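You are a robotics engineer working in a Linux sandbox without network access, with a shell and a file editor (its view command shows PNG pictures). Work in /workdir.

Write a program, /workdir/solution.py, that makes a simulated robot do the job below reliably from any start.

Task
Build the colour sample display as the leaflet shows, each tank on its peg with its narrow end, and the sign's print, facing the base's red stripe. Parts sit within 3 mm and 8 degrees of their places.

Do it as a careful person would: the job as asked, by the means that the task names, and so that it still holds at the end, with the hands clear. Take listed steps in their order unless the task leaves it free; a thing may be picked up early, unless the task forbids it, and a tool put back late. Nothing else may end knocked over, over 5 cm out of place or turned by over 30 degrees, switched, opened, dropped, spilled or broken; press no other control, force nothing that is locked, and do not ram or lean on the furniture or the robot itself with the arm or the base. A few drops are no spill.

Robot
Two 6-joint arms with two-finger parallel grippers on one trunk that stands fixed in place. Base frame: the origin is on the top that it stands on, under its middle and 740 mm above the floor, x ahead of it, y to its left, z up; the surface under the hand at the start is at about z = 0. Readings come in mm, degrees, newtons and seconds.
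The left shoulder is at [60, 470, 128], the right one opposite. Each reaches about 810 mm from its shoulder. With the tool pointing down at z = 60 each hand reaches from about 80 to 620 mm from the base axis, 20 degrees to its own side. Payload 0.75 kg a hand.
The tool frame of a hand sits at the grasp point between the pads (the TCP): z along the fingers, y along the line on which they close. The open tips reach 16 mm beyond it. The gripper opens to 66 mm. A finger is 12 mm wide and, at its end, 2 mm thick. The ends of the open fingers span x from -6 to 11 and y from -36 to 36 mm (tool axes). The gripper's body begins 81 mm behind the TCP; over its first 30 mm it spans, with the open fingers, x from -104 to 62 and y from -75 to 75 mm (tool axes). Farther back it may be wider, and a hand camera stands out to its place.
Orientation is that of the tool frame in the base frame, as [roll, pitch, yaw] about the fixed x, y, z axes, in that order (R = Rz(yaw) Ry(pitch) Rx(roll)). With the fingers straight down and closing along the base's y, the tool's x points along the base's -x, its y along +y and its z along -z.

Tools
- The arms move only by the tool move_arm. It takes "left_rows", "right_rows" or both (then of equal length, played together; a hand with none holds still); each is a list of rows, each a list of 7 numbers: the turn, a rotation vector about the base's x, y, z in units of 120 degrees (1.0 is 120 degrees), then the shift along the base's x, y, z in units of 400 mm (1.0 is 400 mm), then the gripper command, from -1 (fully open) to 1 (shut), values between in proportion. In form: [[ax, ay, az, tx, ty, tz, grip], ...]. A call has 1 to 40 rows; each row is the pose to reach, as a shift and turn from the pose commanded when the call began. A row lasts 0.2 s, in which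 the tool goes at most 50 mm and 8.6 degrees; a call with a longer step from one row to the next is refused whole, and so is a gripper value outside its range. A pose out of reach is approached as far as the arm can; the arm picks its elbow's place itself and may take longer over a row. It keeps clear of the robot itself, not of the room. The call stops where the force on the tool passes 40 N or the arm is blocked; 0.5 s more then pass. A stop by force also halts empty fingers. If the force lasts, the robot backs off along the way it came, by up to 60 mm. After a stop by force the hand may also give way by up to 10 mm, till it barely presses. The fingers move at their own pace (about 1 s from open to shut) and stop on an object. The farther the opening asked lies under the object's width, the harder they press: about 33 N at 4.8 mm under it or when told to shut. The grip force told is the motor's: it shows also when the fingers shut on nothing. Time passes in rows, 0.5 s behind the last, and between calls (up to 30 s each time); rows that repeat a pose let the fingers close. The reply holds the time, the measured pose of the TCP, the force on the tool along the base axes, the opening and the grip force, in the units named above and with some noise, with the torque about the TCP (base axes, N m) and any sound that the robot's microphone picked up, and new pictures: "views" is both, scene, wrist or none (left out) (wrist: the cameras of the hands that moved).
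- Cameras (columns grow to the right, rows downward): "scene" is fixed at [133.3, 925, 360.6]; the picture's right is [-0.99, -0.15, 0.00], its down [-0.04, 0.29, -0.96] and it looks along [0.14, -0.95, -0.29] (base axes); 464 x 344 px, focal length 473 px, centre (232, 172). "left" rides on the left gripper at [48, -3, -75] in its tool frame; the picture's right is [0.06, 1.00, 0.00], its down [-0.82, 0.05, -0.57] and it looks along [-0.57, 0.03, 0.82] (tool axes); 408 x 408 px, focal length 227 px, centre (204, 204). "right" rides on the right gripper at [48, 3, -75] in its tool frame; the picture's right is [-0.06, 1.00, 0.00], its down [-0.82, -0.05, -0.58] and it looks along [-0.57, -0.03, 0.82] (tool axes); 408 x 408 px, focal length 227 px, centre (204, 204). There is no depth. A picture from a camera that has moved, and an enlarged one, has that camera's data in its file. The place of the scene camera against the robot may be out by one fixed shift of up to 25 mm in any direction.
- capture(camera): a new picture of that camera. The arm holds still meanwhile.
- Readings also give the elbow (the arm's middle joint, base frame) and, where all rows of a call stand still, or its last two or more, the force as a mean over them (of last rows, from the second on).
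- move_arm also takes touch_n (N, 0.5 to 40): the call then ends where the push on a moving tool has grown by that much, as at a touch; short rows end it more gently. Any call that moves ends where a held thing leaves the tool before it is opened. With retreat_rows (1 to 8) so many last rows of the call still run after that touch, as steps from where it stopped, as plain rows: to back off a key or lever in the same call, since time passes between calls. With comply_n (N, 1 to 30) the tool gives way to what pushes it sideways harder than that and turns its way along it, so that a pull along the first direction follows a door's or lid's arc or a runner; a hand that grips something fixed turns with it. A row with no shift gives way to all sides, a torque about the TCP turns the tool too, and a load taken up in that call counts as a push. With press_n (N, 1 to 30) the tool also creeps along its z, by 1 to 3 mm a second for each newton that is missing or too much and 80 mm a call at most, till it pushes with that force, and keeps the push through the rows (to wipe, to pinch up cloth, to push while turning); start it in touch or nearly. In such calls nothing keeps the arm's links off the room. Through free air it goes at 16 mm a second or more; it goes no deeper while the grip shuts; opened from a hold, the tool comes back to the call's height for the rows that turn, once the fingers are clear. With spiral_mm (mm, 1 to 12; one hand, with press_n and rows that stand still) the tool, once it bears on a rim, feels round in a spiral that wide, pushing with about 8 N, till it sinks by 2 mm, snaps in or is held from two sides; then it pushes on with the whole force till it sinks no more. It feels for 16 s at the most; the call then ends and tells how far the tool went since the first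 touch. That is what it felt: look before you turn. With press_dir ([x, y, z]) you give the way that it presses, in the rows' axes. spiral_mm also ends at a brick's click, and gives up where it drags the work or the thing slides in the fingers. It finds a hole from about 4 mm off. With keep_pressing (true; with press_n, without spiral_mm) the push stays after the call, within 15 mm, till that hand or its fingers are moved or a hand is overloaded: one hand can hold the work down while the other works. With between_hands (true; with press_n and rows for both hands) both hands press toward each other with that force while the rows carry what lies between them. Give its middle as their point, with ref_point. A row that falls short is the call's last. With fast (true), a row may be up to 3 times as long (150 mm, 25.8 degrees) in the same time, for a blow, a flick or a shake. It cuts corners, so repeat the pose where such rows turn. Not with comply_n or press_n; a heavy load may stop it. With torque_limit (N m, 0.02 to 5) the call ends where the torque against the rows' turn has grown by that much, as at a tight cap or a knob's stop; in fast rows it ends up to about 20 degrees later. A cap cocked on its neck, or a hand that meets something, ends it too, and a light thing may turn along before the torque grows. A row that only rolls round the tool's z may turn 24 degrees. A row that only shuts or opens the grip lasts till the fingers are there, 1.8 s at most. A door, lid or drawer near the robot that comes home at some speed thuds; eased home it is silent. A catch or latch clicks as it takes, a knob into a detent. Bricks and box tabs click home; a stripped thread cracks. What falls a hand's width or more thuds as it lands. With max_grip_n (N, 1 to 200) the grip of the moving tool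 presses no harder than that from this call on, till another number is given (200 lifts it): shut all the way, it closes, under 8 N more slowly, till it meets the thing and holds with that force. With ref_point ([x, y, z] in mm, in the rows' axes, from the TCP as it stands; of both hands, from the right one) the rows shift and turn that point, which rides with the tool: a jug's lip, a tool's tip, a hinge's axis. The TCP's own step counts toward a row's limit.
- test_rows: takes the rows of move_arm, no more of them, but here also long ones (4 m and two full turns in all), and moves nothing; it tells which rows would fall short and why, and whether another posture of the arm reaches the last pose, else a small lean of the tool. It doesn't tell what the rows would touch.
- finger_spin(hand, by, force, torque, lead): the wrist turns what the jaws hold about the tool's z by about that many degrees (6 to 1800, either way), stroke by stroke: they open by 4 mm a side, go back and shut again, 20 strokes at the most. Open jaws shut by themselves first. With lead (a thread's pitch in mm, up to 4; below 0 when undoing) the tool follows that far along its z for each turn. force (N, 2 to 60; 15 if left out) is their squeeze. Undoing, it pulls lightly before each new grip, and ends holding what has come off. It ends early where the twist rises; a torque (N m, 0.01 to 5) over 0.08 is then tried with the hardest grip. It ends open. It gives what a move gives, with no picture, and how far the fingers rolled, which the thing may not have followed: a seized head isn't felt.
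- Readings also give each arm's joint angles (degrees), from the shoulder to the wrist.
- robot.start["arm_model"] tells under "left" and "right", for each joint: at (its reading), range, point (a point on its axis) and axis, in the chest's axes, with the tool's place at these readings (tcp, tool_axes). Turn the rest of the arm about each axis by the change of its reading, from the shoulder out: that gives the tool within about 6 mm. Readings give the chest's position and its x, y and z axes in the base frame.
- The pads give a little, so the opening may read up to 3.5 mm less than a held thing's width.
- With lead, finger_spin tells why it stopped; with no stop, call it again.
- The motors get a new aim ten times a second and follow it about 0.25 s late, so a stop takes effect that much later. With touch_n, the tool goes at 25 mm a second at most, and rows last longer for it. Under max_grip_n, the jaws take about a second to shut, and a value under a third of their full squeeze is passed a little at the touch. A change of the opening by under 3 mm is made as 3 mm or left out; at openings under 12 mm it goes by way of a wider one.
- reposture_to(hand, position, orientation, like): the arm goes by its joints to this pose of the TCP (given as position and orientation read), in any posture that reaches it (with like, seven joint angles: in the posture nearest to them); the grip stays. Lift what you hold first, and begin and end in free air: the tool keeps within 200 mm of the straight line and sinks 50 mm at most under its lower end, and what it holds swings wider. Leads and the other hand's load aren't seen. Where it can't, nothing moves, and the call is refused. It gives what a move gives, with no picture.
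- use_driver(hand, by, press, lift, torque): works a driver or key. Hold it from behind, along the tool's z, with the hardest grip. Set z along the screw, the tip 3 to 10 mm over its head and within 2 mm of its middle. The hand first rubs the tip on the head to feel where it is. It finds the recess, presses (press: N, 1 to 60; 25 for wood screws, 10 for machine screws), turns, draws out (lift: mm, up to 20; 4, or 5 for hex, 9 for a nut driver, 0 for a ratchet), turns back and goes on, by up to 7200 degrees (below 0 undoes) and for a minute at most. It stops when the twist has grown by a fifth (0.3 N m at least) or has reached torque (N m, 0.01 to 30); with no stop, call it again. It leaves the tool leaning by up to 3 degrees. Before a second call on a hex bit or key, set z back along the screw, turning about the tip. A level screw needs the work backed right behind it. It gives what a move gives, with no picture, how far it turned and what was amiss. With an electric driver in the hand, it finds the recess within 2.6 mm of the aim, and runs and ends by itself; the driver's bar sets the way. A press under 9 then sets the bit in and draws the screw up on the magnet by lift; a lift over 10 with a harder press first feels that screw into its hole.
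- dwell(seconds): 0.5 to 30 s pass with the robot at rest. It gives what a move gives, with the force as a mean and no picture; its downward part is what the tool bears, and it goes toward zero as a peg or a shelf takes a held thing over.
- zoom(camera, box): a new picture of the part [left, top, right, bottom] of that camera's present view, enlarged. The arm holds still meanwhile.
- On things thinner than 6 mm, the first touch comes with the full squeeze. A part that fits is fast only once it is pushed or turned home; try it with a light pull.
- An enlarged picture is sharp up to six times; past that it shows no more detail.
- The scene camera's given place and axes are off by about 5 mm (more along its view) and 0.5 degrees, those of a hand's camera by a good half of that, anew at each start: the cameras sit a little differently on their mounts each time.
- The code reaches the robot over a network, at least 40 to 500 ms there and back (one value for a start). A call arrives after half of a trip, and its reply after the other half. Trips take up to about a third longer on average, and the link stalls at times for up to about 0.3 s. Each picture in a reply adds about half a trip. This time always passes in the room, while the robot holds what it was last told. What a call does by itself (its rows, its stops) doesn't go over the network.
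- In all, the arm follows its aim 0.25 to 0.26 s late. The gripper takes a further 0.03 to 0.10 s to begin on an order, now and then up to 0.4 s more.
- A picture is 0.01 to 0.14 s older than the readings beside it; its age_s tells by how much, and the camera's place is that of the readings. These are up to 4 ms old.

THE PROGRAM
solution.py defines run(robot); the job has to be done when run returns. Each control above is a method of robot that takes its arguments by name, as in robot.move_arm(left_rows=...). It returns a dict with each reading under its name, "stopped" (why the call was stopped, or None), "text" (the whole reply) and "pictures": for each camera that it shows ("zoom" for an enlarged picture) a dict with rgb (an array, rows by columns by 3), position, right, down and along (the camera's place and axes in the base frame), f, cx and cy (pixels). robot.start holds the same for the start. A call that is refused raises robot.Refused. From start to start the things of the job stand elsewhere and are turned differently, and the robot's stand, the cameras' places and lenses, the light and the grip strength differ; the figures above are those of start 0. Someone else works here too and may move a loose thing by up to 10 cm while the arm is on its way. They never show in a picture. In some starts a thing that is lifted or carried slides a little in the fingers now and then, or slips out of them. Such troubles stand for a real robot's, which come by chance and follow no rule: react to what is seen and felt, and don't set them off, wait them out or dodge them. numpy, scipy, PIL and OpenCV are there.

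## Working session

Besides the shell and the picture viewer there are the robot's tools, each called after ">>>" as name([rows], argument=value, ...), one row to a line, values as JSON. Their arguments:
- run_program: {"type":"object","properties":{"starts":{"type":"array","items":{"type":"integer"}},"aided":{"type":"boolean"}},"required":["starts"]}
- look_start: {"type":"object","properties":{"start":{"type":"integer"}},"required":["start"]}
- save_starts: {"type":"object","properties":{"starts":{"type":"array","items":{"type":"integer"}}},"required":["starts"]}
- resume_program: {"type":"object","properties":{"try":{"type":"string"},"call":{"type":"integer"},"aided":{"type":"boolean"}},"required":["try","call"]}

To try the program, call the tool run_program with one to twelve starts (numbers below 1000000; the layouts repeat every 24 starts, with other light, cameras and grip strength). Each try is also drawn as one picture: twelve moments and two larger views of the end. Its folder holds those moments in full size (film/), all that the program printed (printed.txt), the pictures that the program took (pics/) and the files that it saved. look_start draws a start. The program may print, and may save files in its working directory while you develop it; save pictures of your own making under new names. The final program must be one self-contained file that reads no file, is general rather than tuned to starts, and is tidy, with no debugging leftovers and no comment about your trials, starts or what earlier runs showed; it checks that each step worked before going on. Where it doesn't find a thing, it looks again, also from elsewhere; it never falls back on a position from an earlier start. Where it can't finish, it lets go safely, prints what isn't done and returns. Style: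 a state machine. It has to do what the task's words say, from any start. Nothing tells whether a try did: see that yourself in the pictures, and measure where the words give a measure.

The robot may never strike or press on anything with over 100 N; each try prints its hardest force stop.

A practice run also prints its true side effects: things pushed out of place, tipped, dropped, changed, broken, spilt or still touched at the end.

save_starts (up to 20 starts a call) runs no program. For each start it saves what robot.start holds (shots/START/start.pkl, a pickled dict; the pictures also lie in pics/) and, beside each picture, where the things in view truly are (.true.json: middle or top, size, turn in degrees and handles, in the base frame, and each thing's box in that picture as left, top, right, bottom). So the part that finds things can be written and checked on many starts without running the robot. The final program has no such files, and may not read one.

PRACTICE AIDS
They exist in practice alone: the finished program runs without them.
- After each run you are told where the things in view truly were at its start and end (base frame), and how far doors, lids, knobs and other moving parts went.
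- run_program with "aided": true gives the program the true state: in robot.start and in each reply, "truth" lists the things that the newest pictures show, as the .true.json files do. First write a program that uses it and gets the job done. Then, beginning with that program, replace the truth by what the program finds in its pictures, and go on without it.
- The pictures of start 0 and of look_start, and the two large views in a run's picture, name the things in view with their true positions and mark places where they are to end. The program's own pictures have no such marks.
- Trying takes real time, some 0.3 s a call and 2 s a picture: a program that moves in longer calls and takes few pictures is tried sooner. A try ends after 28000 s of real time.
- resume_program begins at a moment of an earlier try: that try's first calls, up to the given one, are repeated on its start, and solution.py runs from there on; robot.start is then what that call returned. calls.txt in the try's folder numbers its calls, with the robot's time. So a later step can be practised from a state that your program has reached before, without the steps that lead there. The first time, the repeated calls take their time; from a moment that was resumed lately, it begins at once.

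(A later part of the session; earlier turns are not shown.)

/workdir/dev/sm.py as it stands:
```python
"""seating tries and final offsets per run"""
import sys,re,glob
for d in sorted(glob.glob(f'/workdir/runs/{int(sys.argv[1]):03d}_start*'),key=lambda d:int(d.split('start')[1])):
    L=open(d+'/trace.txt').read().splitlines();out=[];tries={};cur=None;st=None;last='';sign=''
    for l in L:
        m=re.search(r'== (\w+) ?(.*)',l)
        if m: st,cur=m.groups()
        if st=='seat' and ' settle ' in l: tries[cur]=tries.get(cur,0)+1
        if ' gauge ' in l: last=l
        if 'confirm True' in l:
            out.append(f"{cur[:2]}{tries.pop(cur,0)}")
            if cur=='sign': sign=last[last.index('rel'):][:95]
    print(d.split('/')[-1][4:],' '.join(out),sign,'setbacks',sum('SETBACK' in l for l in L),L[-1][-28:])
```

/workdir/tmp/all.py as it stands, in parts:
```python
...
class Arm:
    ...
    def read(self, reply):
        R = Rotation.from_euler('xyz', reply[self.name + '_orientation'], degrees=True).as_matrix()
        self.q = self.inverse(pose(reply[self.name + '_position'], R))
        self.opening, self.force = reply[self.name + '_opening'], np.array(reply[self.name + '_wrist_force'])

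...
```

>>> run_program(starts=[160,161,162,163,164,165,166,167,168,169,170,171])

```text
start 160: the program ran to its end; ended at 1053 s after 661 calls; force stops 0; side effects: none; picture: runs/026_start160/film.png
truly, at the start (base frame, mm): black display base middle [276.0, -3.0, 10.0], turned 48.0 degrees; stepped side panel middle [340.0, 365.0, 64.0], turned -81.0 degrees; stepped side panel middle [333.0, 409.0, 64.0], turned -81.0 degrees; pegged shelf middle [423.0, 234.0, 17.0], turned 1.0 degrees; pegged shelf middle [399.0, -228.0, 23.0], turned -1.0 degrees; red sample tank middle [518.0, -478.0, 13.0], turned -146.0 degrees; orange sample tank middle [251.0, -419.0, 13.0], turned 8.0 degrees; green sample tank middle [293.0, -304.0, 13.0], turned 99.0 degrees; blue sample tank middle [532.0, -383.0, 13.0], turned 10.0 degrees; purple sample tank middle [696.0, -301.0, 13.0], turned 167.0 degrees; black sample tank middle [403.0, -361.0, 13.0], turned 31.0 degrees; white sample tank middle [480.0, -343.0, 13.0], turned 3.0 degrees; teal header sign middle [338.0, 319.0, 40.0], turned 9.0 degrees; shelf rest middle [380.0, 200.0, 8.0], turned 0.0 degrees; sample display leaflet middle [669.0, -10.0, 133.0], turned -90.0 degrees; shelf rest middle [399.0, -228.0, 8.0], turned -1.0 degrees
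truly, at the end (base frame, mm): black display base middle [276.0, -3.0, 10.0], turned 48.0 degrees; stepped side panel middle [193.0, -82.0, 66.0], turned 48.0 degrees; stepped side panel middle [345.0, 88.0, 66.0], turned 48.0 degrees; pegged shelf middle [255.0, 16.0, 95.0], turned -132.0 degrees; pegged shelf middle [303.0, -27.0, 57.0], turned 48.0 degrees; red sample tank middle [249.0, -87.0, 69.0], turned 48.0 degrees; orange sample tank middle [285.0, -47.0, 69.0], turned 48.0 degrees; yellow sample tank middle [321.0, -6.0, 69.0], turned 48.0 degrees; blue sample tank middle [201.0, -44.0, 107.0], turned 48.0 degrees; purple sample tank middle [237.0, -5.0, 107.0], turned 47.0 degrees; black sample tank middle [273.0, 36.0, 107.0], turned 48.0 degrees; white sample tank middle [310.0, 75.0, 107.0], turned 49.0 degrees; teal header sign middle [225.0, 45.0, 132.0], turned 48.0 degrees; teal vinyl stripe middle [402.0, 486.0, 70.0], turned -180.0 degrees; short black film piece middle [380.0, 562.0, 70.0], turned -180.0 degrees; slotted rack middle [331.0, 363.0, 9.0], turned -81.0 degrees

start 161: the program ran to its end; ended at 1130 s after 643 calls; force stops 0; side effects: none; picture: runs/026_start161/film.png
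truly, at the start (base frame, mm): black display base middle [293.0, 31.0, 10.0], turned -80.0 degrees; stepped side panel middle [316.0, 413.0, 64.0], turned -87.0 degrees; stepped side panel middle [314.0, 458.0, 64.0], turned -87.0 degrees; pegged shelf middle [280.0, 254.0, 23.0], turned -5.0 degrees; pegged shelf middle [391.0, -185.0, 23.0], turned 3.0 degrees; red sample tank middle [639.0, -210.0, 13.0], turned 110.0 degrees; orange sample tank middle [53.0, -188.0, 13.0], turned 151.0 degrees; yellow sample tank middle [484.0, -406.0, 13.0], turned -5.0 degrees; green sample tank middle [237.0, -328.0, 13.0], turned 32.0 degrees; blue sample tank middle [149.0, -201.0, 13.0], turned -52.0 degrees; purple sample tank middle [464.0, -30.0, 13.0], turned 112.0 degrees; black sample tank middle [324.0, -308.0, 13.0], turned 11.0 degrees; white sample tank middle [421.0, -370.0, 13.0], turned 46.0 degrees; teal header sign middle [310.0, 368.0, 40.0], turned 3.0 degrees; shelf rest middle [352.0, 238.0, 8.0], turned -11.0 degrees; sample display leaflet middle [641.0, 89.0, 133.0], turned -94.0 degrees
truly, at the end (base frame, mm): black display base middle [294.0, 31.0, 10.0], turned -80.0 degrees; stepped side panel middle [282.0, 145.0, 66.0], turned -80.0 degrees; stepped side panel middle [324.0, -80.0, 66.0], turned -80.0 degrees; pegged shelf middle [322.0, 36.0, 95.0], turned 100.0 degrees; pegged shelf middle [259.0, 25.0, 57.0], turned -80.0 degrees; red sample tank middle [245.0, 104.0, 69.0], turned -80.0 degrees; orange sample tank middle [255.0, 51.0, 69.0], turned -79.0 degrees; yellow sample tank middle [264.0, -2.0, 69.0], turned -78.0 degrees; green sample tank middle [274.0, -55.0, 69.0], turned -79.0 degrees; blue sample tank middle [307.0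, 116.0, 107.0], turned -79.0 degrees; purple sample tank middle [317.0, 62.0, 107.0], turned -79.0 degrees; black sample tank middle [327.0, 10.0, 107.0], turned -80.0 degrees; white sample tank middle [337.0, -44.0, 107.0], turned -79.0 degrees; teal header sign middle [363.0, 43.0, 132.0], turned -80.0 degrees; teal vinyl stripe middle [402.0, 536.0, 70.0], turned -180.0 degrees; slotted rack middle [307.0, 413.0, 9.0], turned -87.0 degrees

start 162: the program ran to its end; ended at 1122 s after 626 calls; force stops 0; side effects: none; picture: runs/026_start162/film.png
truly, at the start (base frame, mm): black display base middle [358.0, -23.0, 10.0], turned -85.0 degrees; stepped side panel middle [378.0, 382.0, 64.0], turned -90.0 degrees; stepped side panel middle [378.0, 427.0, 64.0], turned -90.0 degrees; pegged shelf middle [331.0, 216.0, 23.0], turned 9.0 degrees; pegged shelf middle [424.0, -221.0, 23.0], turned 0.0 degrees; red sample tank middle [352.0, -364.0, 13.0], turned 76.0 degrees; orange sample tank middle [558.0, -305.0, 13.0], turned 149.0 degrees; yellow sample tank middle [344.0, -504.0, 13.0], turned 90.0 degrees; green sample tank middle [208.0, -166.0, 13.0], turned -123.0 degrees; blue sample tank middle [473.0, -424.0, 13.0], turned 14.0 degrees; purple sample tank middle [512.0, -105.0, 13.0], turned -132.0 degrees; black sample tank middle [372.0, -303.0, 13.0], turned -104.0 degrees; teal header sign middle [369.0, 337.0, 40.0], turned 0.0 degrees; shelf rest middle [347.0, 233.0, 8.0], turned 15.0 degrees; shelf rest middle [424.0, -221.0, 8.0], turned 0.0 degrees; sample display leaflet middle [664.0, -30.0, 133.0], turned -90.0 degrees
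truly, at the end (base frame, mm): black display base middle [359.0, -23.0, 10.0], turned -85.0 degrees; stepped side panel middle [357.0, 92.0, 66.0], turned -85.0 degrees; stepped side panel middle [378.0, -135.0, 66.0], turned -85.0 degrees; pegged shelf middle [387.0, -20.0, 95.0], turned 95.0 degrees; pegged shelf middle [323.0, -26.0, 57.0], turned 95.0 degrees; red sample tank middle [316.0, 55.0, 69.0], turned -85.0 degrees; orange sample tank middle [321.0, 1.0, 69.0], turned -86.0 degrees; yellow sample tank middle [326.0, -52.0, 69.0], turned -86.0 degrees; green sample tank middle [331.0, -106.0, 69.0], turned -84.0 degrees; blue sample tank middle [380.0, 61.0, 107.0], turned -86.0 degrees; purple sample tank middle [385.0, 7.0, 107.0], turned -86.0 degrees; black sample tank middle [389.0, -47.0, 107.0], turned -85.0 degrees; white sample tank middle [395.0, -101.0, 107.0], turned -85.0 degrees; teal header sign middle [429.0, -16.0, 132.0], turned -85.0 degrees; teal vinyl stripe middle [402.0, 486.0, 70.0], turned -180.0 degrees; slotted rack middle [369.0, 382.0, 9.0], turned -90.0 degrees

start 163: the program ran to its end; ended at 983 s after 627 calls; force stops 0; side effects: none; picture: runs/026_start163/film.png
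truly, at the start (base frame, mm): black display base middle [213.0, -20.0, 10.0], turned -82.0 degrees; stepped side panel middle [338.0, 326.0, 64.0], turned -96.0 degrees; stepped side panel middle [342.0, 370.0, 64.0], turned -96.0 degrees; pegged shelf middle [462.0, 59.0, 7.0], turned 100.0 degrees; pegged shelf middle [303.0, -269.0, 23.0], turned 8.0 degrees; red sample tank middle [651.0, -356.0, 13.0], turned 144.0 degrees; orange sample tank middle [396.0, -159.0, 13.0], turned 90.0 degrees; yellow sample tank middle [461.0, -370.0, 13.0], turned -56.0 degrees; green sample tank middle [168.0, -360.0, 13.0], turned -36.0 degrees; blue sample tank middle [481.0, -255.0, 13.0], turned -154.0 degrees; purple sample tank middle [419.0, -454.0, 13.0], turned -39.0 degrees; black sample tank middle [264.0, -391.0, 13.0], turned -53.0 degrees; white sample tank middle [498.0, -446.0, 13.0], turned 73.0 degrees; teal header sign middle [325.0, 282.0, 40.0], turned -6.0 degrees; shelf rest middle [303.0, -269.0, 8.0], turned 8.0 degrees; shelf rest middle [352.0, 208.0, 8.0], turned -4.0 degrees
truly, at the end (base frame, mm): black display base middle [213.0, -20.0, 10.0], turned -82.0 degrees; stepped side panel middle [206.0, 95.0, 66.0], turned -82.0 degrees; stepped side panel middle [239.0, -131.0, 66.0], turned -82.0 degrees; pegged shelf middle [178.0, -24.0, 57.0], turned 98.0 degrees; pegged shelf middle [242.0, -15.0, 95.0], turned 98.0 degrees; red sample tank middle [166.0, 56.0, 69.0], turned -82.0 degrees; orange sample tank middle [175.0, 3.0, 69.0], turned -81.0 degrees; yellow sample tank middle [182.0, -51.0, 69.0], turned -82.0 degrees; green sample tank middle [190.0, -104.0, 69.0], turned -81.0 degrees; blue sample tank middle [230.0, 65.0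, 107.0], turned -83.0 degrees; purple sample tank middle [238.0, 12.0, 107.0], turned -82.0 degrees; black sample tank middle [245.0, -42.0, 107.0], turned -82.0 degrees; white sample tank middle [254.0, -95.0, 107.0], turned -82.0 degrees; teal header sign middle [283.0, -10.0, 132.0], turned -82.0 degrees; teal vinyl stripe middle [402.0, 486.0, 70.0], turned -180.0 degrees; short black film piece middle [380.0, 562.0, 70.0], turned -180.0 degrees

start 164: the program ran to its end; ended at 961 s after 610 calls; force stops 0; side effects: none; picture: runs/026_start164/film.png
truly, at the start (base frame, mm): black display base middle [242.0, 7.0, 10.0], turned 163.0 degrees; stepped side panel middle [367.0, 315.0, 64.0], turned -93.0 degrees; stepped side panel middle [369.0, 360.0, 64.0], turned -93.0 degrees; pegged shelf middle [506.0, 100.0, 7.0], turned 86.0 degrees; pegged shelf middle [332.0, -217.0, 23.0], turned 8.0 degrees; red sample tank middle [500.0, -193.0, 13.0], turned -13.0 degrees; yellow sample tank middle [656.0, -448.0, 13.0], turned 87.0 degrees; green sample tank middle [394.0, -495.0, 13.0], turned -3.0 degrees; blue sample tank middle [328.0, -350.0, 13.0], turned -93.0 degrees; purple sample tank middle [462.0, -371.0, 13.0], turned 131.0 degrees; black sample tank middle [199.0, -404.0, 13.0], turned -159.0 degrees; white sample tank middle [474.0, -116.0, 13.0], turned -30.0 degrees; teal header sign middle [355.0, 270.0, 40.0], turned -3.0 degrees; shelf rest middle [332.0, -217.0, 8.0], turned 8.0 degrees; shelf rest middle [380.0, 200.0, 8.0], turned 0.0 degrees; slotted rack middle [358.0, 315.0, 9.0], turned -93.0 degrees
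truly, at the end (base frame, mm): black display base middle [242.0, 7.0, 10.0], turned 163.0 degrees; stepped side panel middle [349.0, -35.0, 66.0], turned 163.0 degrees; stepped side panel middle [130.0, 31.0, 66.0], turned 163.0 degrees; pegged shelf middle [234.0, -21.0, 95.0], turned 163.0 degrees; pegged shelf middle [252.0, 41.0, 57.0], turned 163.0 degrees; red sample tank middle [330.0, 17.0, 69.0], turned 163.0 degrees; orange sample tank middle [278.0, 33.0, 69.0], turned 164.0 degrees; green sample tank middle [174.0, 64.0, 69.0], turned 163.0 degrees; blue sample tank middle [312.0, -44.0, 107.0], turned 163.0 degrees; purple sample tank middle [260.0, -28.0, 107.0], turned 163.0 degrees; black sample tank middle [208.0, -13.0, 107.0], turned 163.0 degrees; white sample tank middle [157.0, 3.0, 107.0], turned 164.0 degrees; teal header sign middle [223.0, -61.0, 132.0], turned 163.0 degrees; teal vinyl stripe middle [402.0, 486.0, 70.0], turned -180.0 degrees; short black film piece middle [380.0, 562.0, 70.0], turned -180.0 degrees; slotted rack middle [357.0, 316.0, 9.0], turned -93.0 degrees

start 165: the program ran to its end; ended at 1026 s after 685 calls; force stops 0; side effects: none; picture: runs/026_start165/film.png
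truly, at the start (base frame, mm): black display base middle [377.0, 57.0, 10.0], turned 84.0 degrees; stepped side panel middle [351.0, 377.0, 64.0], turned -92.0 degrees; stepped side panel middle [353.0, 422.0, 64.0], turned -92.0 degrees; pegged shelf middle [341.0, 257.0, 23.0], turned 2.0 degrees; pegged shelf middle [342.0, -166.0, 23.0], turned 2.0 degrees; red sample tank middle [128.0, -252.0, 13.0], turned -84.0 degrees; orange sample tank middle [358.0, -413.0, 13.0], turned -82.0 degrees; yellow sample tank middle [530.0, -351.0, 13.0], turned 114.0 degrees; blue sample tank middle [243.0, -418.0, 13.0], turned 0.0 degrees; purple sample tank middle [351.0, -310.0, 13.0], turned 48.0 degrees; black sample tank middle [116.0, -75.0, 13.0], turned -20.0 degrees; white sample tank middle [180.0, -61.0, 13.0], turned 177.0 degrees; teal header sign middle [340.0, 333.0, 40.0], turned -2.0 degrees; shelf rest middle [342.0, -166.0, 8.0], turned 2.0 degrees; sample display leaflet middle [621.0, 8.0, 133.0], turned -90.0 degrees; shelf rest middle [341.0, 257.0, 8.0], turned 2.0 degrees
truly, at the end (base frame, mm): black display base middle [377.0, 57.0, 10.0], turned 84.0 degrees; stepped side panel middle [356.0, -56.0, 66.0], turned 83.0 degrees; stepped side panel middle [381.0, 171.0, 66.0], turned 84.0 degrees; pegged shelf middle [350.0, 60.0, 95.0], turned 84.0 degrees; pegged shelf middle [413.0, 52.0, 57.0], turned 84.0 degrees; red sample tank middle [404.0, -28.0, 69.0], turned 84.0 degrees; orange sample tank middle [410.0, 25.0, 69.0], turned 84.0 degrees; yellow sample tank middle [416.0, 79.0, 69.0], turned 82.0 degrees; green sample tank middle [422.0, 132.0, 69.0], turned 83.0 degrees; blue sample tank middle [341.0, -20.0, 107.0], turned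 84.0 degrees; purple sample tank middle [347.0, 33.0, 107.0], turned 84.0 degrees; black sample tank middle [353.0, 86.0, 107.0], turned 84.0 degrees; white sample tank middle [359.0, 140.0, 107.0], turned 83.0 degrees; teal header sign middle [308.0, 64.0, 132.0], turned 84.0 degrees; teal vinyl stripe middle [352.0, 536.0, 70.0], turned -180.0 degrees; slotted rack middle [342.0, 378.0, 9.0], turned -92.0 degrees

start 166: the program ran to its end; ended at 1062 s after 601 calls; force stops 0; side effects: none; picture: runs/026_start166/film.png
truly, at the start (base frame, mm): black display base middle [276.0, 61.0, 10.0], turned 0.0 degrees; stepped side panel middle [413.0, 399.0, 64.0], turned -106.0 degrees; stepped side panel middle [425.0, 442.0, 64.0], turned -106.0 degrees; pegged shelf middle [295.0, 259.0, 23.0], turned 0.0 degrees; pegged shelf middle [339.0, -187.0, 23.0], turned -2.0 degrees; red sample tank middle [346.0, -304.0, 13.0], turned -92.0 degrees; orange sample tank middle [634.0, -213.0, 13.0], turned 125.0 degrees; yellow sample tank middle [436.0, -91.0, 13.0], turned -87.0 degrees; green sample tank middle [53.0, -203.0, 13.0], turned -44.0 degrees; blue sample tank middle [315.0, -69.0, 13.0], turned 72.0 degrees; purple sample tank middle [290.0, -428.0, 13.0], turned -148.0 degrees; black sample tank middle [143.0, -141.0, 13.0], turned 173.0 degrees; white sample tank middle [550.0, -213.0, 13.0], turned 50.0 degrees; teal header sign middle [392.0, 358.0, 40.0], turned -16.0 degrees; sample display leaflet middle [581.0, 52.0, 133.0], turned -90.0 degrees; slotted rack middle [404.0, 401.0, 9.0], turned -106.0 degrees
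truly, at the end (base frame, mm): black display base middle [276.0, 61.0, 10.0], turned 0.0 degrees; stepped side panel middle [162.0, 71.0, 66.0], turned 0.0 degrees; stepped side panel middle [391.0, 70.0, 66.0], turned 0.0 degrees; pegged shelf middle [277.0, 89.0, 95.0], turned 180.0 degrees; pegged shelf middle [277.0, 26.0, 57.0], turned 180.0 degrees; red sample tank middle [196.0, 26.0, 69.0], turned 0.0 degrees; orange sample tank middle [250.0, 26.0, 69.0], turned 0.0 degrees; yellow sample tank middle [304.0, 26.0, 69.0], turned 0.0 degrees; green sample tank middle [358.0, 26.0, 69.0], turned 0.0 degrees; blue sample tank middle [196.0, 90.0, 107.0], turned 0.0 degrees; purple sample tank middle [250.0, 89.0, 107.0], turned -2.0 degrees; black sample tank middle [303.0, 89.0, 107.0], turned 2.0 degrees; white sample tank middle [358.0, 89.0, 107.0], turned -2.0 degrees; teal header sign middle [277.0, 132.0, 132.0], turned 0.0 degrees; teal vinyl stripe middle [352.0, 536.0, 70.0], turned -180.0 degrees; short black film piece middle [330.0, 612.0, 70.0], turned -180.0 degrees

start 167: the program ran to its end; ended at 1071 s after 594 calls; force stops 0; side effects: none; picture: runs/026_start167/film.png
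truly, at the start (base frame, mm): black display base middle [326.0, -53.0, 10.0], turned -89.0 degrees; stepped side panel middle [359.0, 308.0, 64.0], turned -87.0 degrees; stepped side panel middle [356.0, 353.0, 64.0], turned -87.0 degrees; pegged shelf middle [285.0, 183.0, 22.0], turned 18.0 degrees; pegged shelf middle [353.0, -259.0, 23.0], turned 2.0 degrees; red sample tank middle [271.0, -575.0, 13.0], turned -16.0 degrees; orange sample tank middle [330.0, -429.0, 13.0], turned 21.0 degrees; yellow sample tank middle [452.0, -111.0, 13.0], turned -166.0 degrees; green sample tank middle [80.0, -266.0, 13.0], turned -51.0 degrees; blue sample tank middle [456.0, -438.0, 13.0], turned 176.0 degrees; purple sample tank middle [549.0, -473.0, 13.0], turned 78.0 degrees; black sample tank middle [486.0, -334.0, 13.0], turned 60.0 degrees; white sample tank middle [453.0, -570.0, 13.0], turned -132.0 degrees; teal header sign middle [352.0, 262.0, 40.0], turned 3.0 degrees; teal vinyl stripe middle [402.0, 436.0, 70.0], turned -180.0 degrees; short black film piece middle [380.0, 512.0, 70.0], turned -180.0 degrees
truly, at the end (base frame, mm): black display base middle [326.0, -53.0, 10.0], turned -89.0 degrees; stepped side panel middle [334.0, 61.0, 66.0], turned -89.0 degrees; stepped side panel middle [336.0, -167.0, 66.0], turned -89.0 degrees; pegged shelf middle [355.0, -52.0, 95.0], turned -89.0 degrees; pegged shelf middle [290.0, -53.0, 57.0], turned 91.0 degrees; red sample tank middle [290.0, 29.0, 69.0], turned -89.0 degrees; orange sample tank middle [290.0, -25.0, 69.0], turned -90.0 degrees; yellow sample tank middle [291.0, -79.0, 69.0], turned -90.0 degrees; green sample tank middle [291.0, -133.0, 69.0], turned -89.0 degrees; blue sample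 tank middle [354.0, 29.0, 107.0], turned -90.0 degrees; purple sample tank middle [355.0, -25.0, 107.0], turned -89.0 degrees; black sample tank middle [355.0, -79.0, 107.0], turned -88.0 degrees; white sample tank middle [356.0, -133.0, 107.0], turned -89.0 degrees; teal header sign middle [396.0, -52.0, 132.0], turned -89.0 degrees; teal vinyl stripe middle [402.0, 436.0, 70.0], turned -180.0 degrees; short black film piece middle [380.0, 512.0, 70.0], turned -180.0 degrees

start 168: the program ran to its end; ended at 1018 s after 635 calls; force stops 0; side effects: none; picture: runs/026_start168/film.png
truly, at the start (base frame, mm): black display base middle [227.0, 12.0, 10.0], turned -170.0 degrees; stepped side panel middle [333.0, 395.0, 64.0], turned -98.0 degrees; stepped side panel middle [339.0, 440.0, 64.0], turned -98.0 degrees; pegged shelf middle [261.0, 238.0, 20.0], turned 4.0 degrees; pegged shelf middle [279.0, -164.0, 23.0], turned 9.0 degrees; red sample tank middle [427.0, -39.0, 13.0], turned -91.0 degrees; orange sample tank middle [364.0, -290.0, 13.0], turned 129.0 degrees; yellow sample tank middle [571.0, -222.0, 13.0], turned -38.0 degrees; green sample tank middle [207.0, -266.0, 13.0], turned -85.0 degrees; blue sample tank middle [123.0, -280.0, 13.0], turned 34.0 degrees; purple sample tank middle [284.0, -338.0, 13.0], turned -86.0 degrees; black sample tank middle [418.0, -429.0, 13.0], turned 107.0 degrees; white sample tank middle [457.0, -351.0, 13.0], turned -11.0 degrees; teal header sign middle [317.0, 352.0, 40.0], turned -8.0 degrees; short black film piece middle [330.0, 612.0, 70.0], turned -180.0 degrees; teal vinyl stripe middle [352.0, 536.0, 70.0], turned -180.0 degrees
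truly, at the end (base frame, mm): black display base middle [227.0, 12.0, 10.0], turned -170.0 degrees; stepped side panel middle [341.0, 24.0, 66.0], turned -170.0 degrees; stepped side panel middle [116.0, -18.0, 66.0], turned -170.0 degrees; pegged shelf middle [220.0, 48.0, 57.0], turned -170.0 degrees; pegged shelf middle [232.0, -15.0, 95.0], turned -170.0 degrees; red sample tank middle [300.0, 63.0, 69.0], turned -170.0 degrees; orange sample tank middle [246.0, 52.0, 69.0], turned -171.0 degrees; yellow sample tank middle [194.0, 43.0, 69.0], turned -170.0 degrees; green sample tank middle [140.0, 33.0, 69.0], turned -170.0 degrees; blue sample tank middle [311.0, 0.0, 107.0], turned -169.0 degrees; purple sample tank middle [258.0, -10.0, 107.0], turned -170.0 degrees; black sample tank middle [205.0, -20.0, 107.0], turned -172.0 degrees; white sample tank middle [152.0, -30.0, 107.0], turned -170.0 degrees; teal header sign middle [239.0, -58.0, 132.0], turned -170.0 degrees; teal vinyl stripe middle [352.0, 536.0, 70.0], turned -180.0 degrees; slotted rack middle [323.0, 394.0, 9.0], turned -99.0 degrees

start 169: the program ran to its end; ended at 1104 s after 632 calls; force stops 0; side effects: none; picture: runs/026_start169/film.png
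truly, at the start (base frame, mm): black display base middle [311.0, 57.0, 10.0], turned -82.0 degrees; stepped side panel middle [299.0, 362.0, 64.0], turned -85.0 degrees; stepped side panel middle [296.0, 407.0, 64.0], turned -85.0 degrees; pegged shelf middle [504.0, 121.0, 15.0], turned -92.0 degrees; pegged shelf middle [400.0, -178.0, 23.0], turned 1.0 degrees; red sample tank middle [236.0, -158.0, 13.0], turned 168.0 degrees; orange sample tank middle [210.0, -284.0, 13.0], turned -86.0 degrees; yellow sample tank middle [436.0, -480.0, 13.0], turned -110.0 degrees; green sample tank middle [286.0, -262.0, 13.0], turned 1.0 degrees; blue sample tank middle [395.0, -307.0, 13.0], turned 97.0 degrees; purple sample tank middle [143.0, -362.0, 13.0], turned -54.0 degrees; black sample tank middle [356.0, -395.0, 13.0], turned 10.0 degrees; white sample tank middle [492.0, -269.0, 13.0], turned -101.0 degrees; teal header sign middle [294.0, 317.0, 40.0], turned 5.0 degrees; shelf rest middle [395.0, 248.0, 8.0], turned 3.0 degrees; shelf rest middle [400.0, -178.0, 8.0], turned 1.0 degrees
truly, at the end (base frame, mm): black display base middle [311.0, 56.0, 10.0], turned -82.0 degrees; stepped side panel middle [304.0, 170.0, 66.0], turned -82.0 degrees; stepped side panel middle [337.0, -55.0, 66.0], turned -82.0 degrees; pegged shelf middle [276.0, 51.0, 57.0], turned -82.0 degrees; pegged shelf middle [340.0, 61.0, 95.0], turned 98.0 degrees; red sample tank middle [265.0, 131.0, 69.0], turned -80.0 degrees; orange sample tank middle [272.0, 78.0, 69.0], turned -81.0 degrees; yellow sample tank middle [280.0, 25.0, 69.0], turned -81.0 degrees; green sample tank middle [288.0, -29.0, 69.0], turned -80.0 degrees; blue sample tank middle [328.0, 140.0, 107.0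], turned -82.0 degrees; purple sample tank middle [336.0, 87.0, 107.0], turned -81.0 degrees; black sample tank middle [344.0, 34.0, 107.0], turned -82.0 degrees; white sample tank middle [352.0, -19.0, 107.0], turned -80.0 degrees; teal header sign middle [381.0, 68.0, 132.0], turned -82.0 degrees; teal vinyl stripe middle [402.0, 536.0, 70.0], turned -180.0 degrees; slotted rack middle [289.0, 363.0, 9.0], turned -85.0 degrees

start 170: the program ran to its end; ended at 845 s after 551 calls; force stops 0; side effects: none; picture: runs/026_start170/film.png
truly, at the start (base frame, mm): black display base middle [326.0, -72.0, 10.0], turned -91.0 degrees; stepped side panel middle [296.0, 325.0, 64.0], turned -88.0 degrees; stepped side panel middle [295.0, 370.0, 64.0], turned -88.0 degrees; pegged shelf middle [197.0, 168.0, 23.0], turned 169.0 degrees; pegged shelf middle [124.0, -271.0, 16.0], turned 2.0 degrees; red sample tank middle [461.0, -432.0, 13.0], turned 77.0 degrees; orange sample tank middle [466.0, -131.0, 13.0], turned -70.0 degrees; yellow sample tank middle [303.0, -398.0, 13.0], turned 50.0 degrees; green sample tank middle [495.0, -568.0, 13.0], turned -91.0 degrees; blue sample tank middle [614.0, -353.0, 13.0], turned -20.0 degrees; purple sample tank middle [472.0, -261.0, 13.0], turned -173.0 degrees; black sample tank middle [561.0, -452.0, 13.0], turned 118.0 degrees; white sample tank middle [486.0, -341.0, 13.0], turned -171.0 degrees; teal header sign middle [289.0, 280.0, 40.0], turned 2.0 degrees; shelf rest middle [265.0, 169.0, 8.0], turned -2.0 degrees; shelf rest middle [305.0, -266.0, 8.0], turned -3.0 degrees
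truly, at the end (base frame, mm): black display base middle [326.0, -72.0, 10.0], turned -91.0 degrees; stepped side panel middle [338.0, 42.0, 66.0], turned -91.0 degrees; stepped side panel middle [333.0, -186.0, 66.0], turned -91.0 degrees; pegged shelf middle [291.0, -71.0, 57.0], turned -91.0 degrees; pegged shelf middle [355.0, -73.0, 95.0], turned 89.0 degrees; red sample tank middle [293.0, 10.0, 69.0], turned -91.0 degrees; orange sample tank middle [292.0, -44.0, 69.0], turned -92.0 degrees; yellow sample tank middle [291.0, -98.0, 69.0], turned -89.0 degrees; green sample tank middle [290.0, -152.0, 69.0], turned -91.0 degrees; blue sample tank middle [357.0, 9.0, 107.0], turned -92.0 degrees; purple sample tank middle [356.0, -46.0, 107.0], turned -91.0 degrees; black sample tank middle [355.0, -99.0, 107.0], turned -91.0 degrees; white sample tank middle [354.0, -153.0, 107.0], turned -90.0 degrees; teal header sign middle [396.0, -74.0, 132.0], turned -91.0 degrees; short black film piece middle [380.0, 512.0, 70.0], turned -180.0 degrees; slotted rack middle [287.0, 325.0, 9.0], turned -88.0 degrees

start 171: the program ran to its end; ended at 904 s after 549 calls; force stops 0; side effects: none; picture: runs/026_start171/film.png
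truly, at the start (base frame, mm): black display base middle [277.0, -36.0, 10.0], turned 4.0 degrees; stepped side panel middle [325.0, 346.0, 64.0], turned -94.0 degrees; stepped side panel middle [328.0, 391.0, 64.0], turned -94.0 degrees; pegged shelf middle [380.0, 159.0, 23.0], turned -9.0 degrees; pegged shelf middle [330.0, -247.0, 23.0], turned 9.0 degrees; red sample tank middle [403.0, -363.0, 13.0], turned -17.0 degrees; orange sample tank middle [388.0, -471.0, 13.0], turned 126.0 degrees; yellow sample tank middle [597.0, -302.0, 13.0], turned -153.0 degrees; green sample tank middle [235.0, -353.0, 13.0], turned 47.0 degrees; blue sample tank middle [499.0, -387.0, 13.0], turned 151.0 degrees; purple sample tank middle [515.0, -141.0, 13.0], turned -127.0 degrees; black sample tank middle [218.0, -438.0, 13.0], turned 179.0 degrees; white sample tank middle [485.0, -6.0, 13.0], turned -7.0 degrees; teal header sign middle [313.0, 302.0, 40.0], turned -4.0 degrees; shelf rest middle [330.0, -247.0, 8.0], turned 9.0 degrees; sample display leaflet middle [669.0, -10.0, 133.0], turned -90.0 degrees
truly, at the end (base frame, mm): black display base middle [277.0, -36.0, 10.0], turned 4.0 degrees; stepped side panel middle [163.0, -35.0, 66.0], turned 4.0 degrees; stepped side panel middle [390.0, -19.0, 66.0], turned 4.0 degrees; pegged shelf middle [275.0, -8.0, 95.0], turned -176.0 degrees; pegged shelf middle [279.0, -72.0, 57.0], turned -176.0 degrees; red sample tank middle [199.0, -77.0, 69.0], turned 4.0 degrees; orange sample tank middle [253.0, -73.0, 69.0], turned 3.0 degrees; yellow sample tank middle [307.0, -70.0, 69.0], turned 4.0 degrees; green sample tank middle [360.0, -66.0, 69.0], turned 2.0 degrees; blue sample tank middle [194.0, -13.0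, 107.0], turned 5.0 degrees; purple sample tank middle [248.0, -9.0, 107.0], turned 5.0 degrees; black sample tank middle [302.0, -6.0, 107.0], turned 3.0 degrees; white sample tank middle [356.0, -2.0, 107.0], turned 3.0 degrees; teal header sign middle [273.0, 34.0, 132.0], turned 4.0 degrees; teal vinyl stripe middle [402.0, 486.0, 70.0], turned -180.0 degrees; short black film piece middle [380.0, 562.0, 70.0], turned -180.0 degrees
```

```bash
cd /workdir/dev; python3 sm.py 26; grep "SETBACK" ../runs/026_start*/trace.txt | cut -c9-; cat ../runs/026_start*/printed.txt | head; ls ../runs/026_start160 ../runs/026_start160/film
```

```text
start160 si1 si1 sh1 sh1 bl2 pu1 bl1 wh1 re1 or1 ye1 gr1 si3 rel [ 0.1  0.1  0.   0.7 -0.2  0.1] true  1.1s setbacks 0 [661 1053s] END 13 cpu 167
start161 si1 si1 sh1 sh1 bl1 pu1 bl1 wh1 re1 or1 ye1 gr1 si2 rel [ 0.8 -0.3  0.1  0.5  0.2  0.7] true  0.9s setbacks 1 [643 1130s] END 13 cpu 188
start162 si1 si1 sh1 sh1 bl1 pu1 bl1 wh1 re1 or1 ye1 gr1 si2 rel [ 0.2 -0.  -0.1 -0.   0.1  0. ] true  0.8s setbacks 1 [626 1121s] END 13 cpu 192
start163 si1 si1 sh1 sh1 bl1 pu1 bl1 wh1 re1 or1 ye1 gr1 si4 rel [ 0.3 -0.   0.1  0.  -0.2 -0. ] true  1.1s setbacks 1 [627 983s] END 13 cpu 156
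start164 si1 si1 sh1 sh1 bl1 pu1 bl1 wh1 re1 or1 ye1 gr1 si2 rel [-0.2  0.1 -0.  -0.8  0.  -0. ] true  0.7s setbacks 1 [610 961s] END 13 cpu 191
start165 si2 si1 sh1 sh1 bl1 pu1 bl1 wh1 re1 or1 ye1 gr1 si2 rel [-0.1 -0.  -0.   0.1 -0.2 -0. ] true  1.3s setbacks 0 [685 1026s] END 13 cpu 154
start166 si1 si1 sh1 sh1 bl1 pu1 bl1 wh1 re1 or1 ye1 gr1 si1 rel [-0.5  0.1 -0.2  0.   0.2  0. ] true  1.2s setbacks 0 [601 1062s] END 13 cpu 154
start167 si1 si1 sh1 sh1 bl1 pu1 bl1 wh1 re1 or1 ye1 gr1 si1 rel [ 0.4 -0.   0.  -0.1  0.2 -0. ] true  1.1s setbacks 0 [594 1071s] END 13 cpu 172
start168 si1 si2 sh1 sh1 bl1 pu1 bl1 wh1 re1 or1 ye1 gr1 si1 rel [-0.8  0.1  0.1  0.1 -0.4 -0. ] true  0.9s setbacks 0 [635 1018s] END 13 cpu 195
start169 si1 si1 sh1 sh1 bl1 pu1 bl2 wh1 re1 or1 ye1 gr1 si2 rel [ 0.5 -0.   0.  -1.6  0.1  1.6] true  1.1s setbacks 0 [632 1104s] END 13 cpu 158
start170 si1 si1 sh1 sh1 bl1 pu1 bl1 wh1 re1 or1 ye1 gr1 si2 rel [ 0.2  0.1  0.1 -0.1 -0.3 -0. ] true  1.1s setbacks 0 [551 845s] END 13 cpu 135
start171 si1 si1 sh1 sh1 bl1 pu1 bl1 wh1 re1 or1 ye1 gr1 si2 rel [ 0.4 -0.2  0.   0.3 -0.1  0.1] true  1.2s setbacks 0 [549 904s] END 13 cpu 157
026_start161/trace.txt:[487 868s] !!! SETBACK the fingers did not shut on the part openings [44.9, 0.0]
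026_start162/trace.txt:[354 639s] !!! SETBACK the part is not where it was openings [44.1, 44.9]
026_start163/trace.txt:[478 779s] !!! SETBACK the fingers did not shut on the part openings [66.0, 0.0]
026_start164/trace.txt:[376 588s] !!! SETBACK the part has shifted too far for this hold openings [65.9, 27.7]
../runs/026_start160:
calls.txt
film
film.png
log.pkl
pics
printed.txt
solution.py
trace.txt

../runs/026_start160/film:
00_0s.png
01_44s.png
02_89s.png
03_118s.png
04_188s.png
05_260s.png
06_364s.png
07_499s.png
08_686s.png
09_803s.png
10_941s.png
11_1053s.png
```

View /workdir/runs/026_start160/film.png

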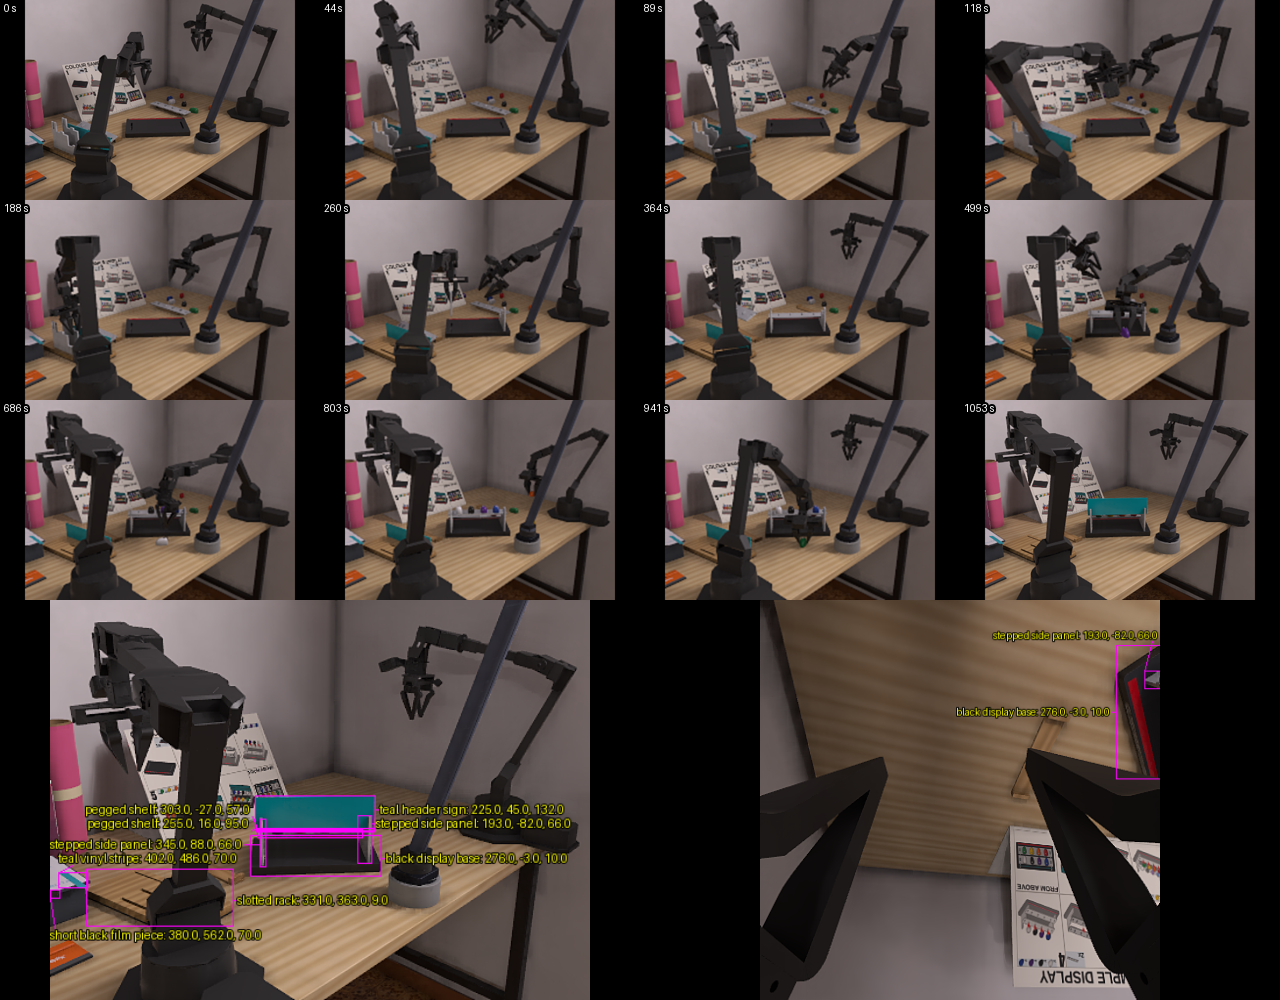

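```bash
cd /workdir; cat > dev/lastpics.py <<'E'
"""sheet of the last pictures that the program took: python3 dev/lastpics.py RUNDIR... """
import sys,glob
from PIL import Image,ImageDraw
n=int(sys.argv[1]);rows=sys.argv[2:]
S=Image.new('RGB',(300*n,300*len(rows)))
for j,r in enumerate(rows):
    fs=sorted(glob.glob(f'runs/{r}/pics/*.png'),key=lambda f:int(f.split('/')[-1].split('_')[0]))[-n:]
    for i,f in enumerate(fs):
        im=Image.open(f).convert('RGB').resize((300,300));ImageDraw.Draw(im).text((3,3),r+' '+f.split('/')[-1],fill='yellow');S.paste(im,(300*i,300*j))
S.save('tmp/last.png')
E
ls runs/026_start160/pics | tail -5; python3 dev/lastpics.py 4 026_start160 026_start164
```

```text
707_right.png
711_zoom.json
711_zoom.png
713_right.json
713_right.png
```

View /workdir/tmp/last.png

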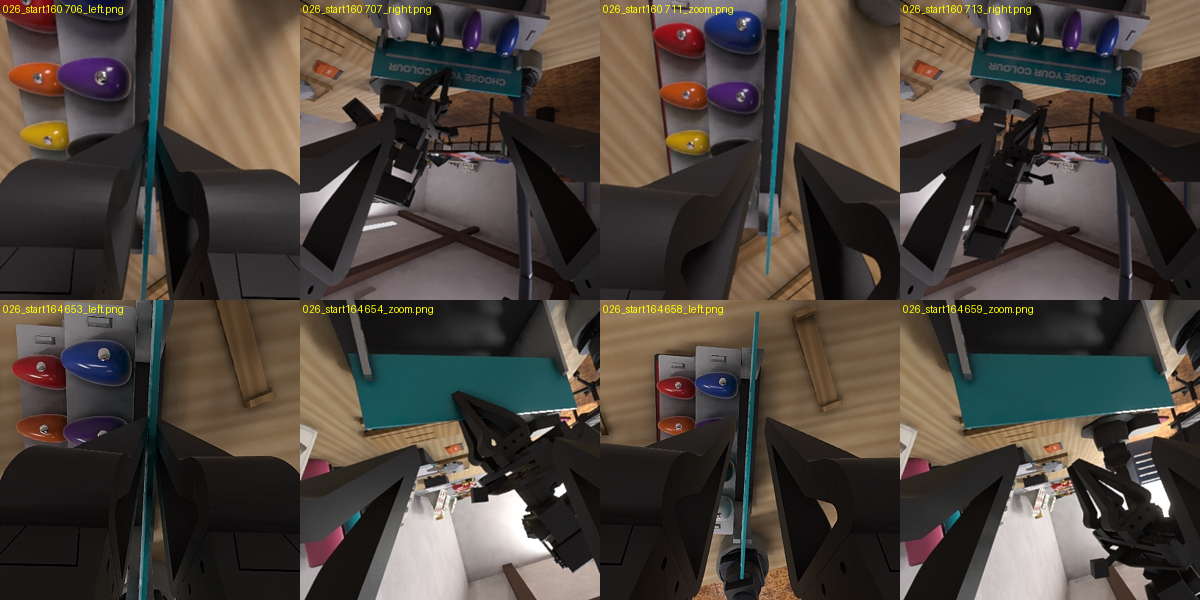

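```bash
cd /workdir; grep -B1 -A1 "confirm" runs/026_start160/trace.txt | tail -8 | cut -c1-200; cat > dev/lastpics.py <<'E'
"""sheet of the last pictures that the program took: python3 dev/lastpics.py N RUNDIR... """
import sys,glob
from PIL import Image,ImageDraw
n=int(sys.argv[1]);rows=sys.argv[2:];per=8;k=(n+per-1)//per;w=190
S=Image.new('RGB',(w*per,w*k*len(rows)))
for j,r in enumerate(rows):
    fs=sorted(glob.glob(f'runs/{r}/pics/*.png'),key=lambda f:int(f.split('/')[-1].split('_')[0]))[-n:]
    for i,f in enumerate(fs):
        im=Image.open(f).convert('RGB').resize((w,w));ImageDraw.Draw(im).text((3,3),r[-3:]+' '+f.split('/')[-1],fill='yellow');S.paste(im,(w*(i%per),w*(k*j+i//per)))
S.save('tmp/last.png')
E
python3 dev/lastpics.py 24 026_start160 026_start164
```

```text
--
[598 968s]   gauge a0.81/460/4.6 q 0.78/58 slid [-0.   0.   0.1  0.3  0.4  0.1] rel [ 0.   0.   0.1  0.3 -0.6 -0. ] true  0.5s
[598 968s]   confirm True
[598 968s] == find_part sign
--
[659 1043s]   gauge a0.85/396/0.6 a0.92/180/0.5 q 0.84/556 slid [-0.   0.1  0.1  0.8 -0.1  0.2] rel [ 0.1  0.1  0.   0.7 -0.2  0.1] true  1.1s
[659 1043s]   confirm True
[659 1043s] == finish 
```

View /workdir/tmp/last.png

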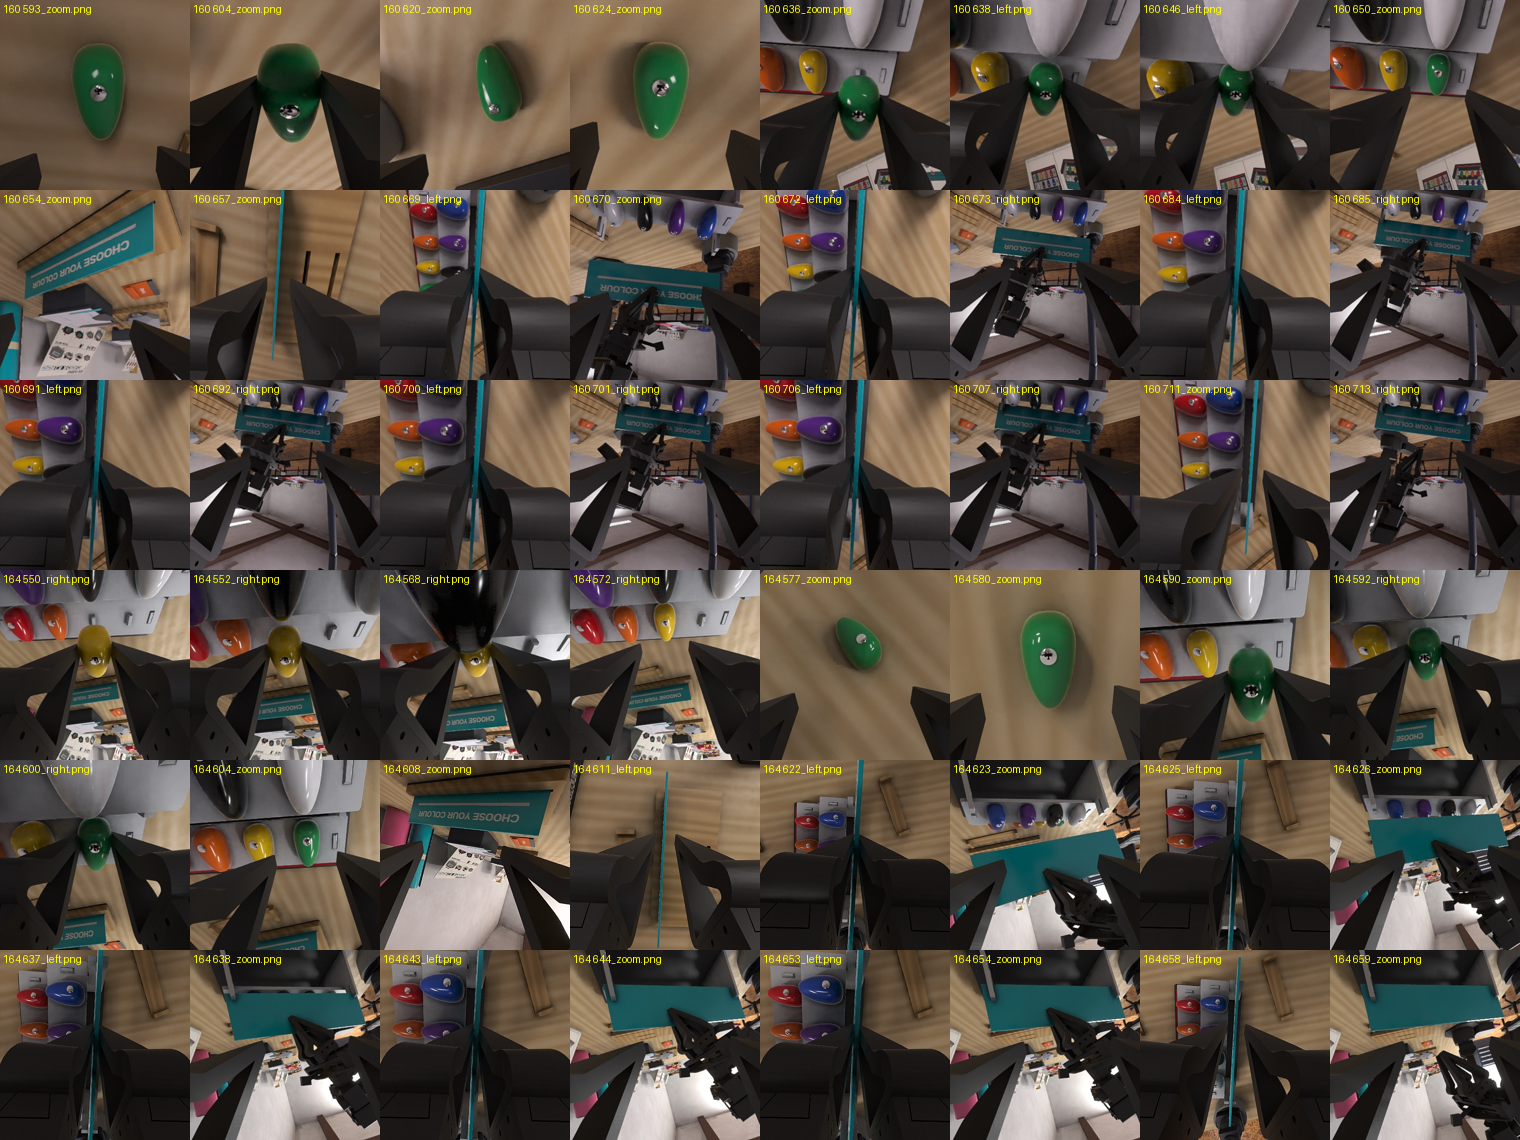

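```bash
cd /workdir; sed -n '/== find_part sign/,$p' runs/026_start169/trace.txt | cut -c1-220; cat runs/026_start169/calls.txt | tail -3; python3 - <<'E'
import re,glob,numpy as np
v=[]
for f in sorted(glob.glob('/workdir/runs/02[0-6]_start*/trace.txt')):
    L=open(f).read().split('== find_part sign')
    if len(L)<2: continue
    g=re.findall(r'rel \[([^\]]*)\]',L[-1])
    if len(g)>1: v.append((f.split('/')[-2],np.array(g[-2].split(),float)[3:],np.array(g[-1].split(),float)[3:]))
a=np.array([x[1] for x in v]);b=np.array([x[2] for x in v])
print(len(v),a.std(0),b.std(0),(b-a).std(0))
for x in v:
    if abs(x[2][0])>0.9 or abs(x[1][0])>0.9: print(x)
E
```

```text
[580 1008s] == find_part sign
[584 1022s]  recognise sign True [292.9 317.7   4.7] y4.4 t0.7 d [ 0.4 -0.1 -0.2 -1.   2.4 -0.6] q [0.92] 0.1s
[584 1022s]  plan ('2.2', 'left', 'D', 3, array([ 0. ,  0. , 45.3]), 'lean 15', 'goal [380.6  65.5  96.2]') 0.2s
[584 1022s] == pick sign
[587 1031s]  recognise sign True [292.9 317.1   5.9] y4.9 t0.7 d [-0.   0.   0.5  0.  -0.6  1.2] q [0.76] 0.0s
[590 1036s]   settle 2 steps, off 0.5 F 3.2
[591 1038s]   closed 1.8
[593 1041s]  plan ('0.9', 'left', 'D', 3, array([-0.8,  0. , 44.6]), 'lean 15', 'goal [380.6  65.5  96.2]') 0.1s
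[593 1041s] == seat sign
[598 1058s]   observer True 1.6s
[600 1058s]   gauge a0.91/311/1.1 a0.83/197/3.9 q 0.81/359 slid [ 0.2 -0.1 -0.1  0.3  0.1  0.1] rel [ 0.2  0.4  0.1  1.  -0.  76.6] true  1.4s
[603 1062s]   gauge a0.87/247/0.7 a0.81/151/2.2 q 0.78/345 slid [ 0.1 -0.1 -0.1  0.2  0.4  0.2] rel [-0.3  0.6 -0.2  0.8 -1.6 38.1] true  1.0s
[607 1069s]   settle 4 steps, off 0.9 F 2.6
[611 1074s]   press 4 steps [-0.4  1.5  0. ] -3.3 F [ 0.7 -1.4  2.7]
[613 1074s]   gauge a0.84/180/1.0 a0.82/140/1.8 q 0.78/331 slid [-0.1 -0.1 -0.1  0.3 -0.1 -0. ] rel [-0.3  0.1  0.1 -1.4 -0.6 16.2] true  1.1s
[616 1079s]   press 3 steps [-0.8  2.5  0. ] -1.9 F [ 2.  -0.6  2.4]
[618 1079s]   gauge a0.88/182/1.1 a0.83/134/1.8 q 0.76/322 slid [ 0.1 -0.1  0.   0.2  0.3 -0.1] rel [ 0.   0.6  0.1 -2.9 -0.4  4.1] true  1.0s
[623 1087s]   settle 5 steps, off 1.2 F 11.8
[625 1087s]   gauge a0.86/182/1.2 a0.72/117/2.7 q 0.80/338 slid [ 0.4  0.1  0.1  0.1  0.4 -0.1] rel [-0.2  0.   0.1  0.7  0.2  2. ] true  1.0s
[630 1094s]   gauge a0.88/438/1.3 a0.80/134/1.8 q 0.81/448 slid [ 0.  -0.5  0.1 -1.3  1.8  1.3] rel [ 0.5 -0.   0.  -1.6  0.1  1.6] true  1.1s
[630 1094s]   confirm True
[630 1094s] == finish 
[632 1104s] END 13 cpu 158
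630 1094.5 s capture
631 1099.9 s move_arm
632 1103.6 s move_arm
70 [0.5680633  0.3754426  0.92005324] [0.44671362 0.48326272 0.26613254] [0.49164447 0.51390661 0.91040359]
('020_start107', array([1. , 0.1, 1.6]), array([-0.1,  0.2, -0. ]))
('021_start113', array([ 0.8, -0. ,  1.8]), array([1. , 0. , 0.4]))
('021_start123', array([1.1, 0.1, 0.8]), array([0.5, 0.4, 0. ]))
('023_start131', array([ 1.1,  0.2, -4.2]), array([-0.1,  0.1,  0. ]))
('023_start134', array([-1.1,  0. ,  1.9]), array([-1.3, -0.2,  0.3]))
('024_start136', array([-1.2, -0.7,  1.7]), array([-0.4,  1. , -0.1]))
('024_start140', array([-0.9,  0.5,  2.2]), array([-1. ,  0.1, -0. ]))
('025_start151', array([-1. ,  0.2,  0.4]), array([-0.4,  0.2, -0. ]))
('026_start160', array([1.1, 0.5, 1.4]), array([ 0.7, -0.2,  0.1]))
('026_start169', array([0.7, 0.2, 2. ]), array([-1.6,  0.1,  1.6]))
```

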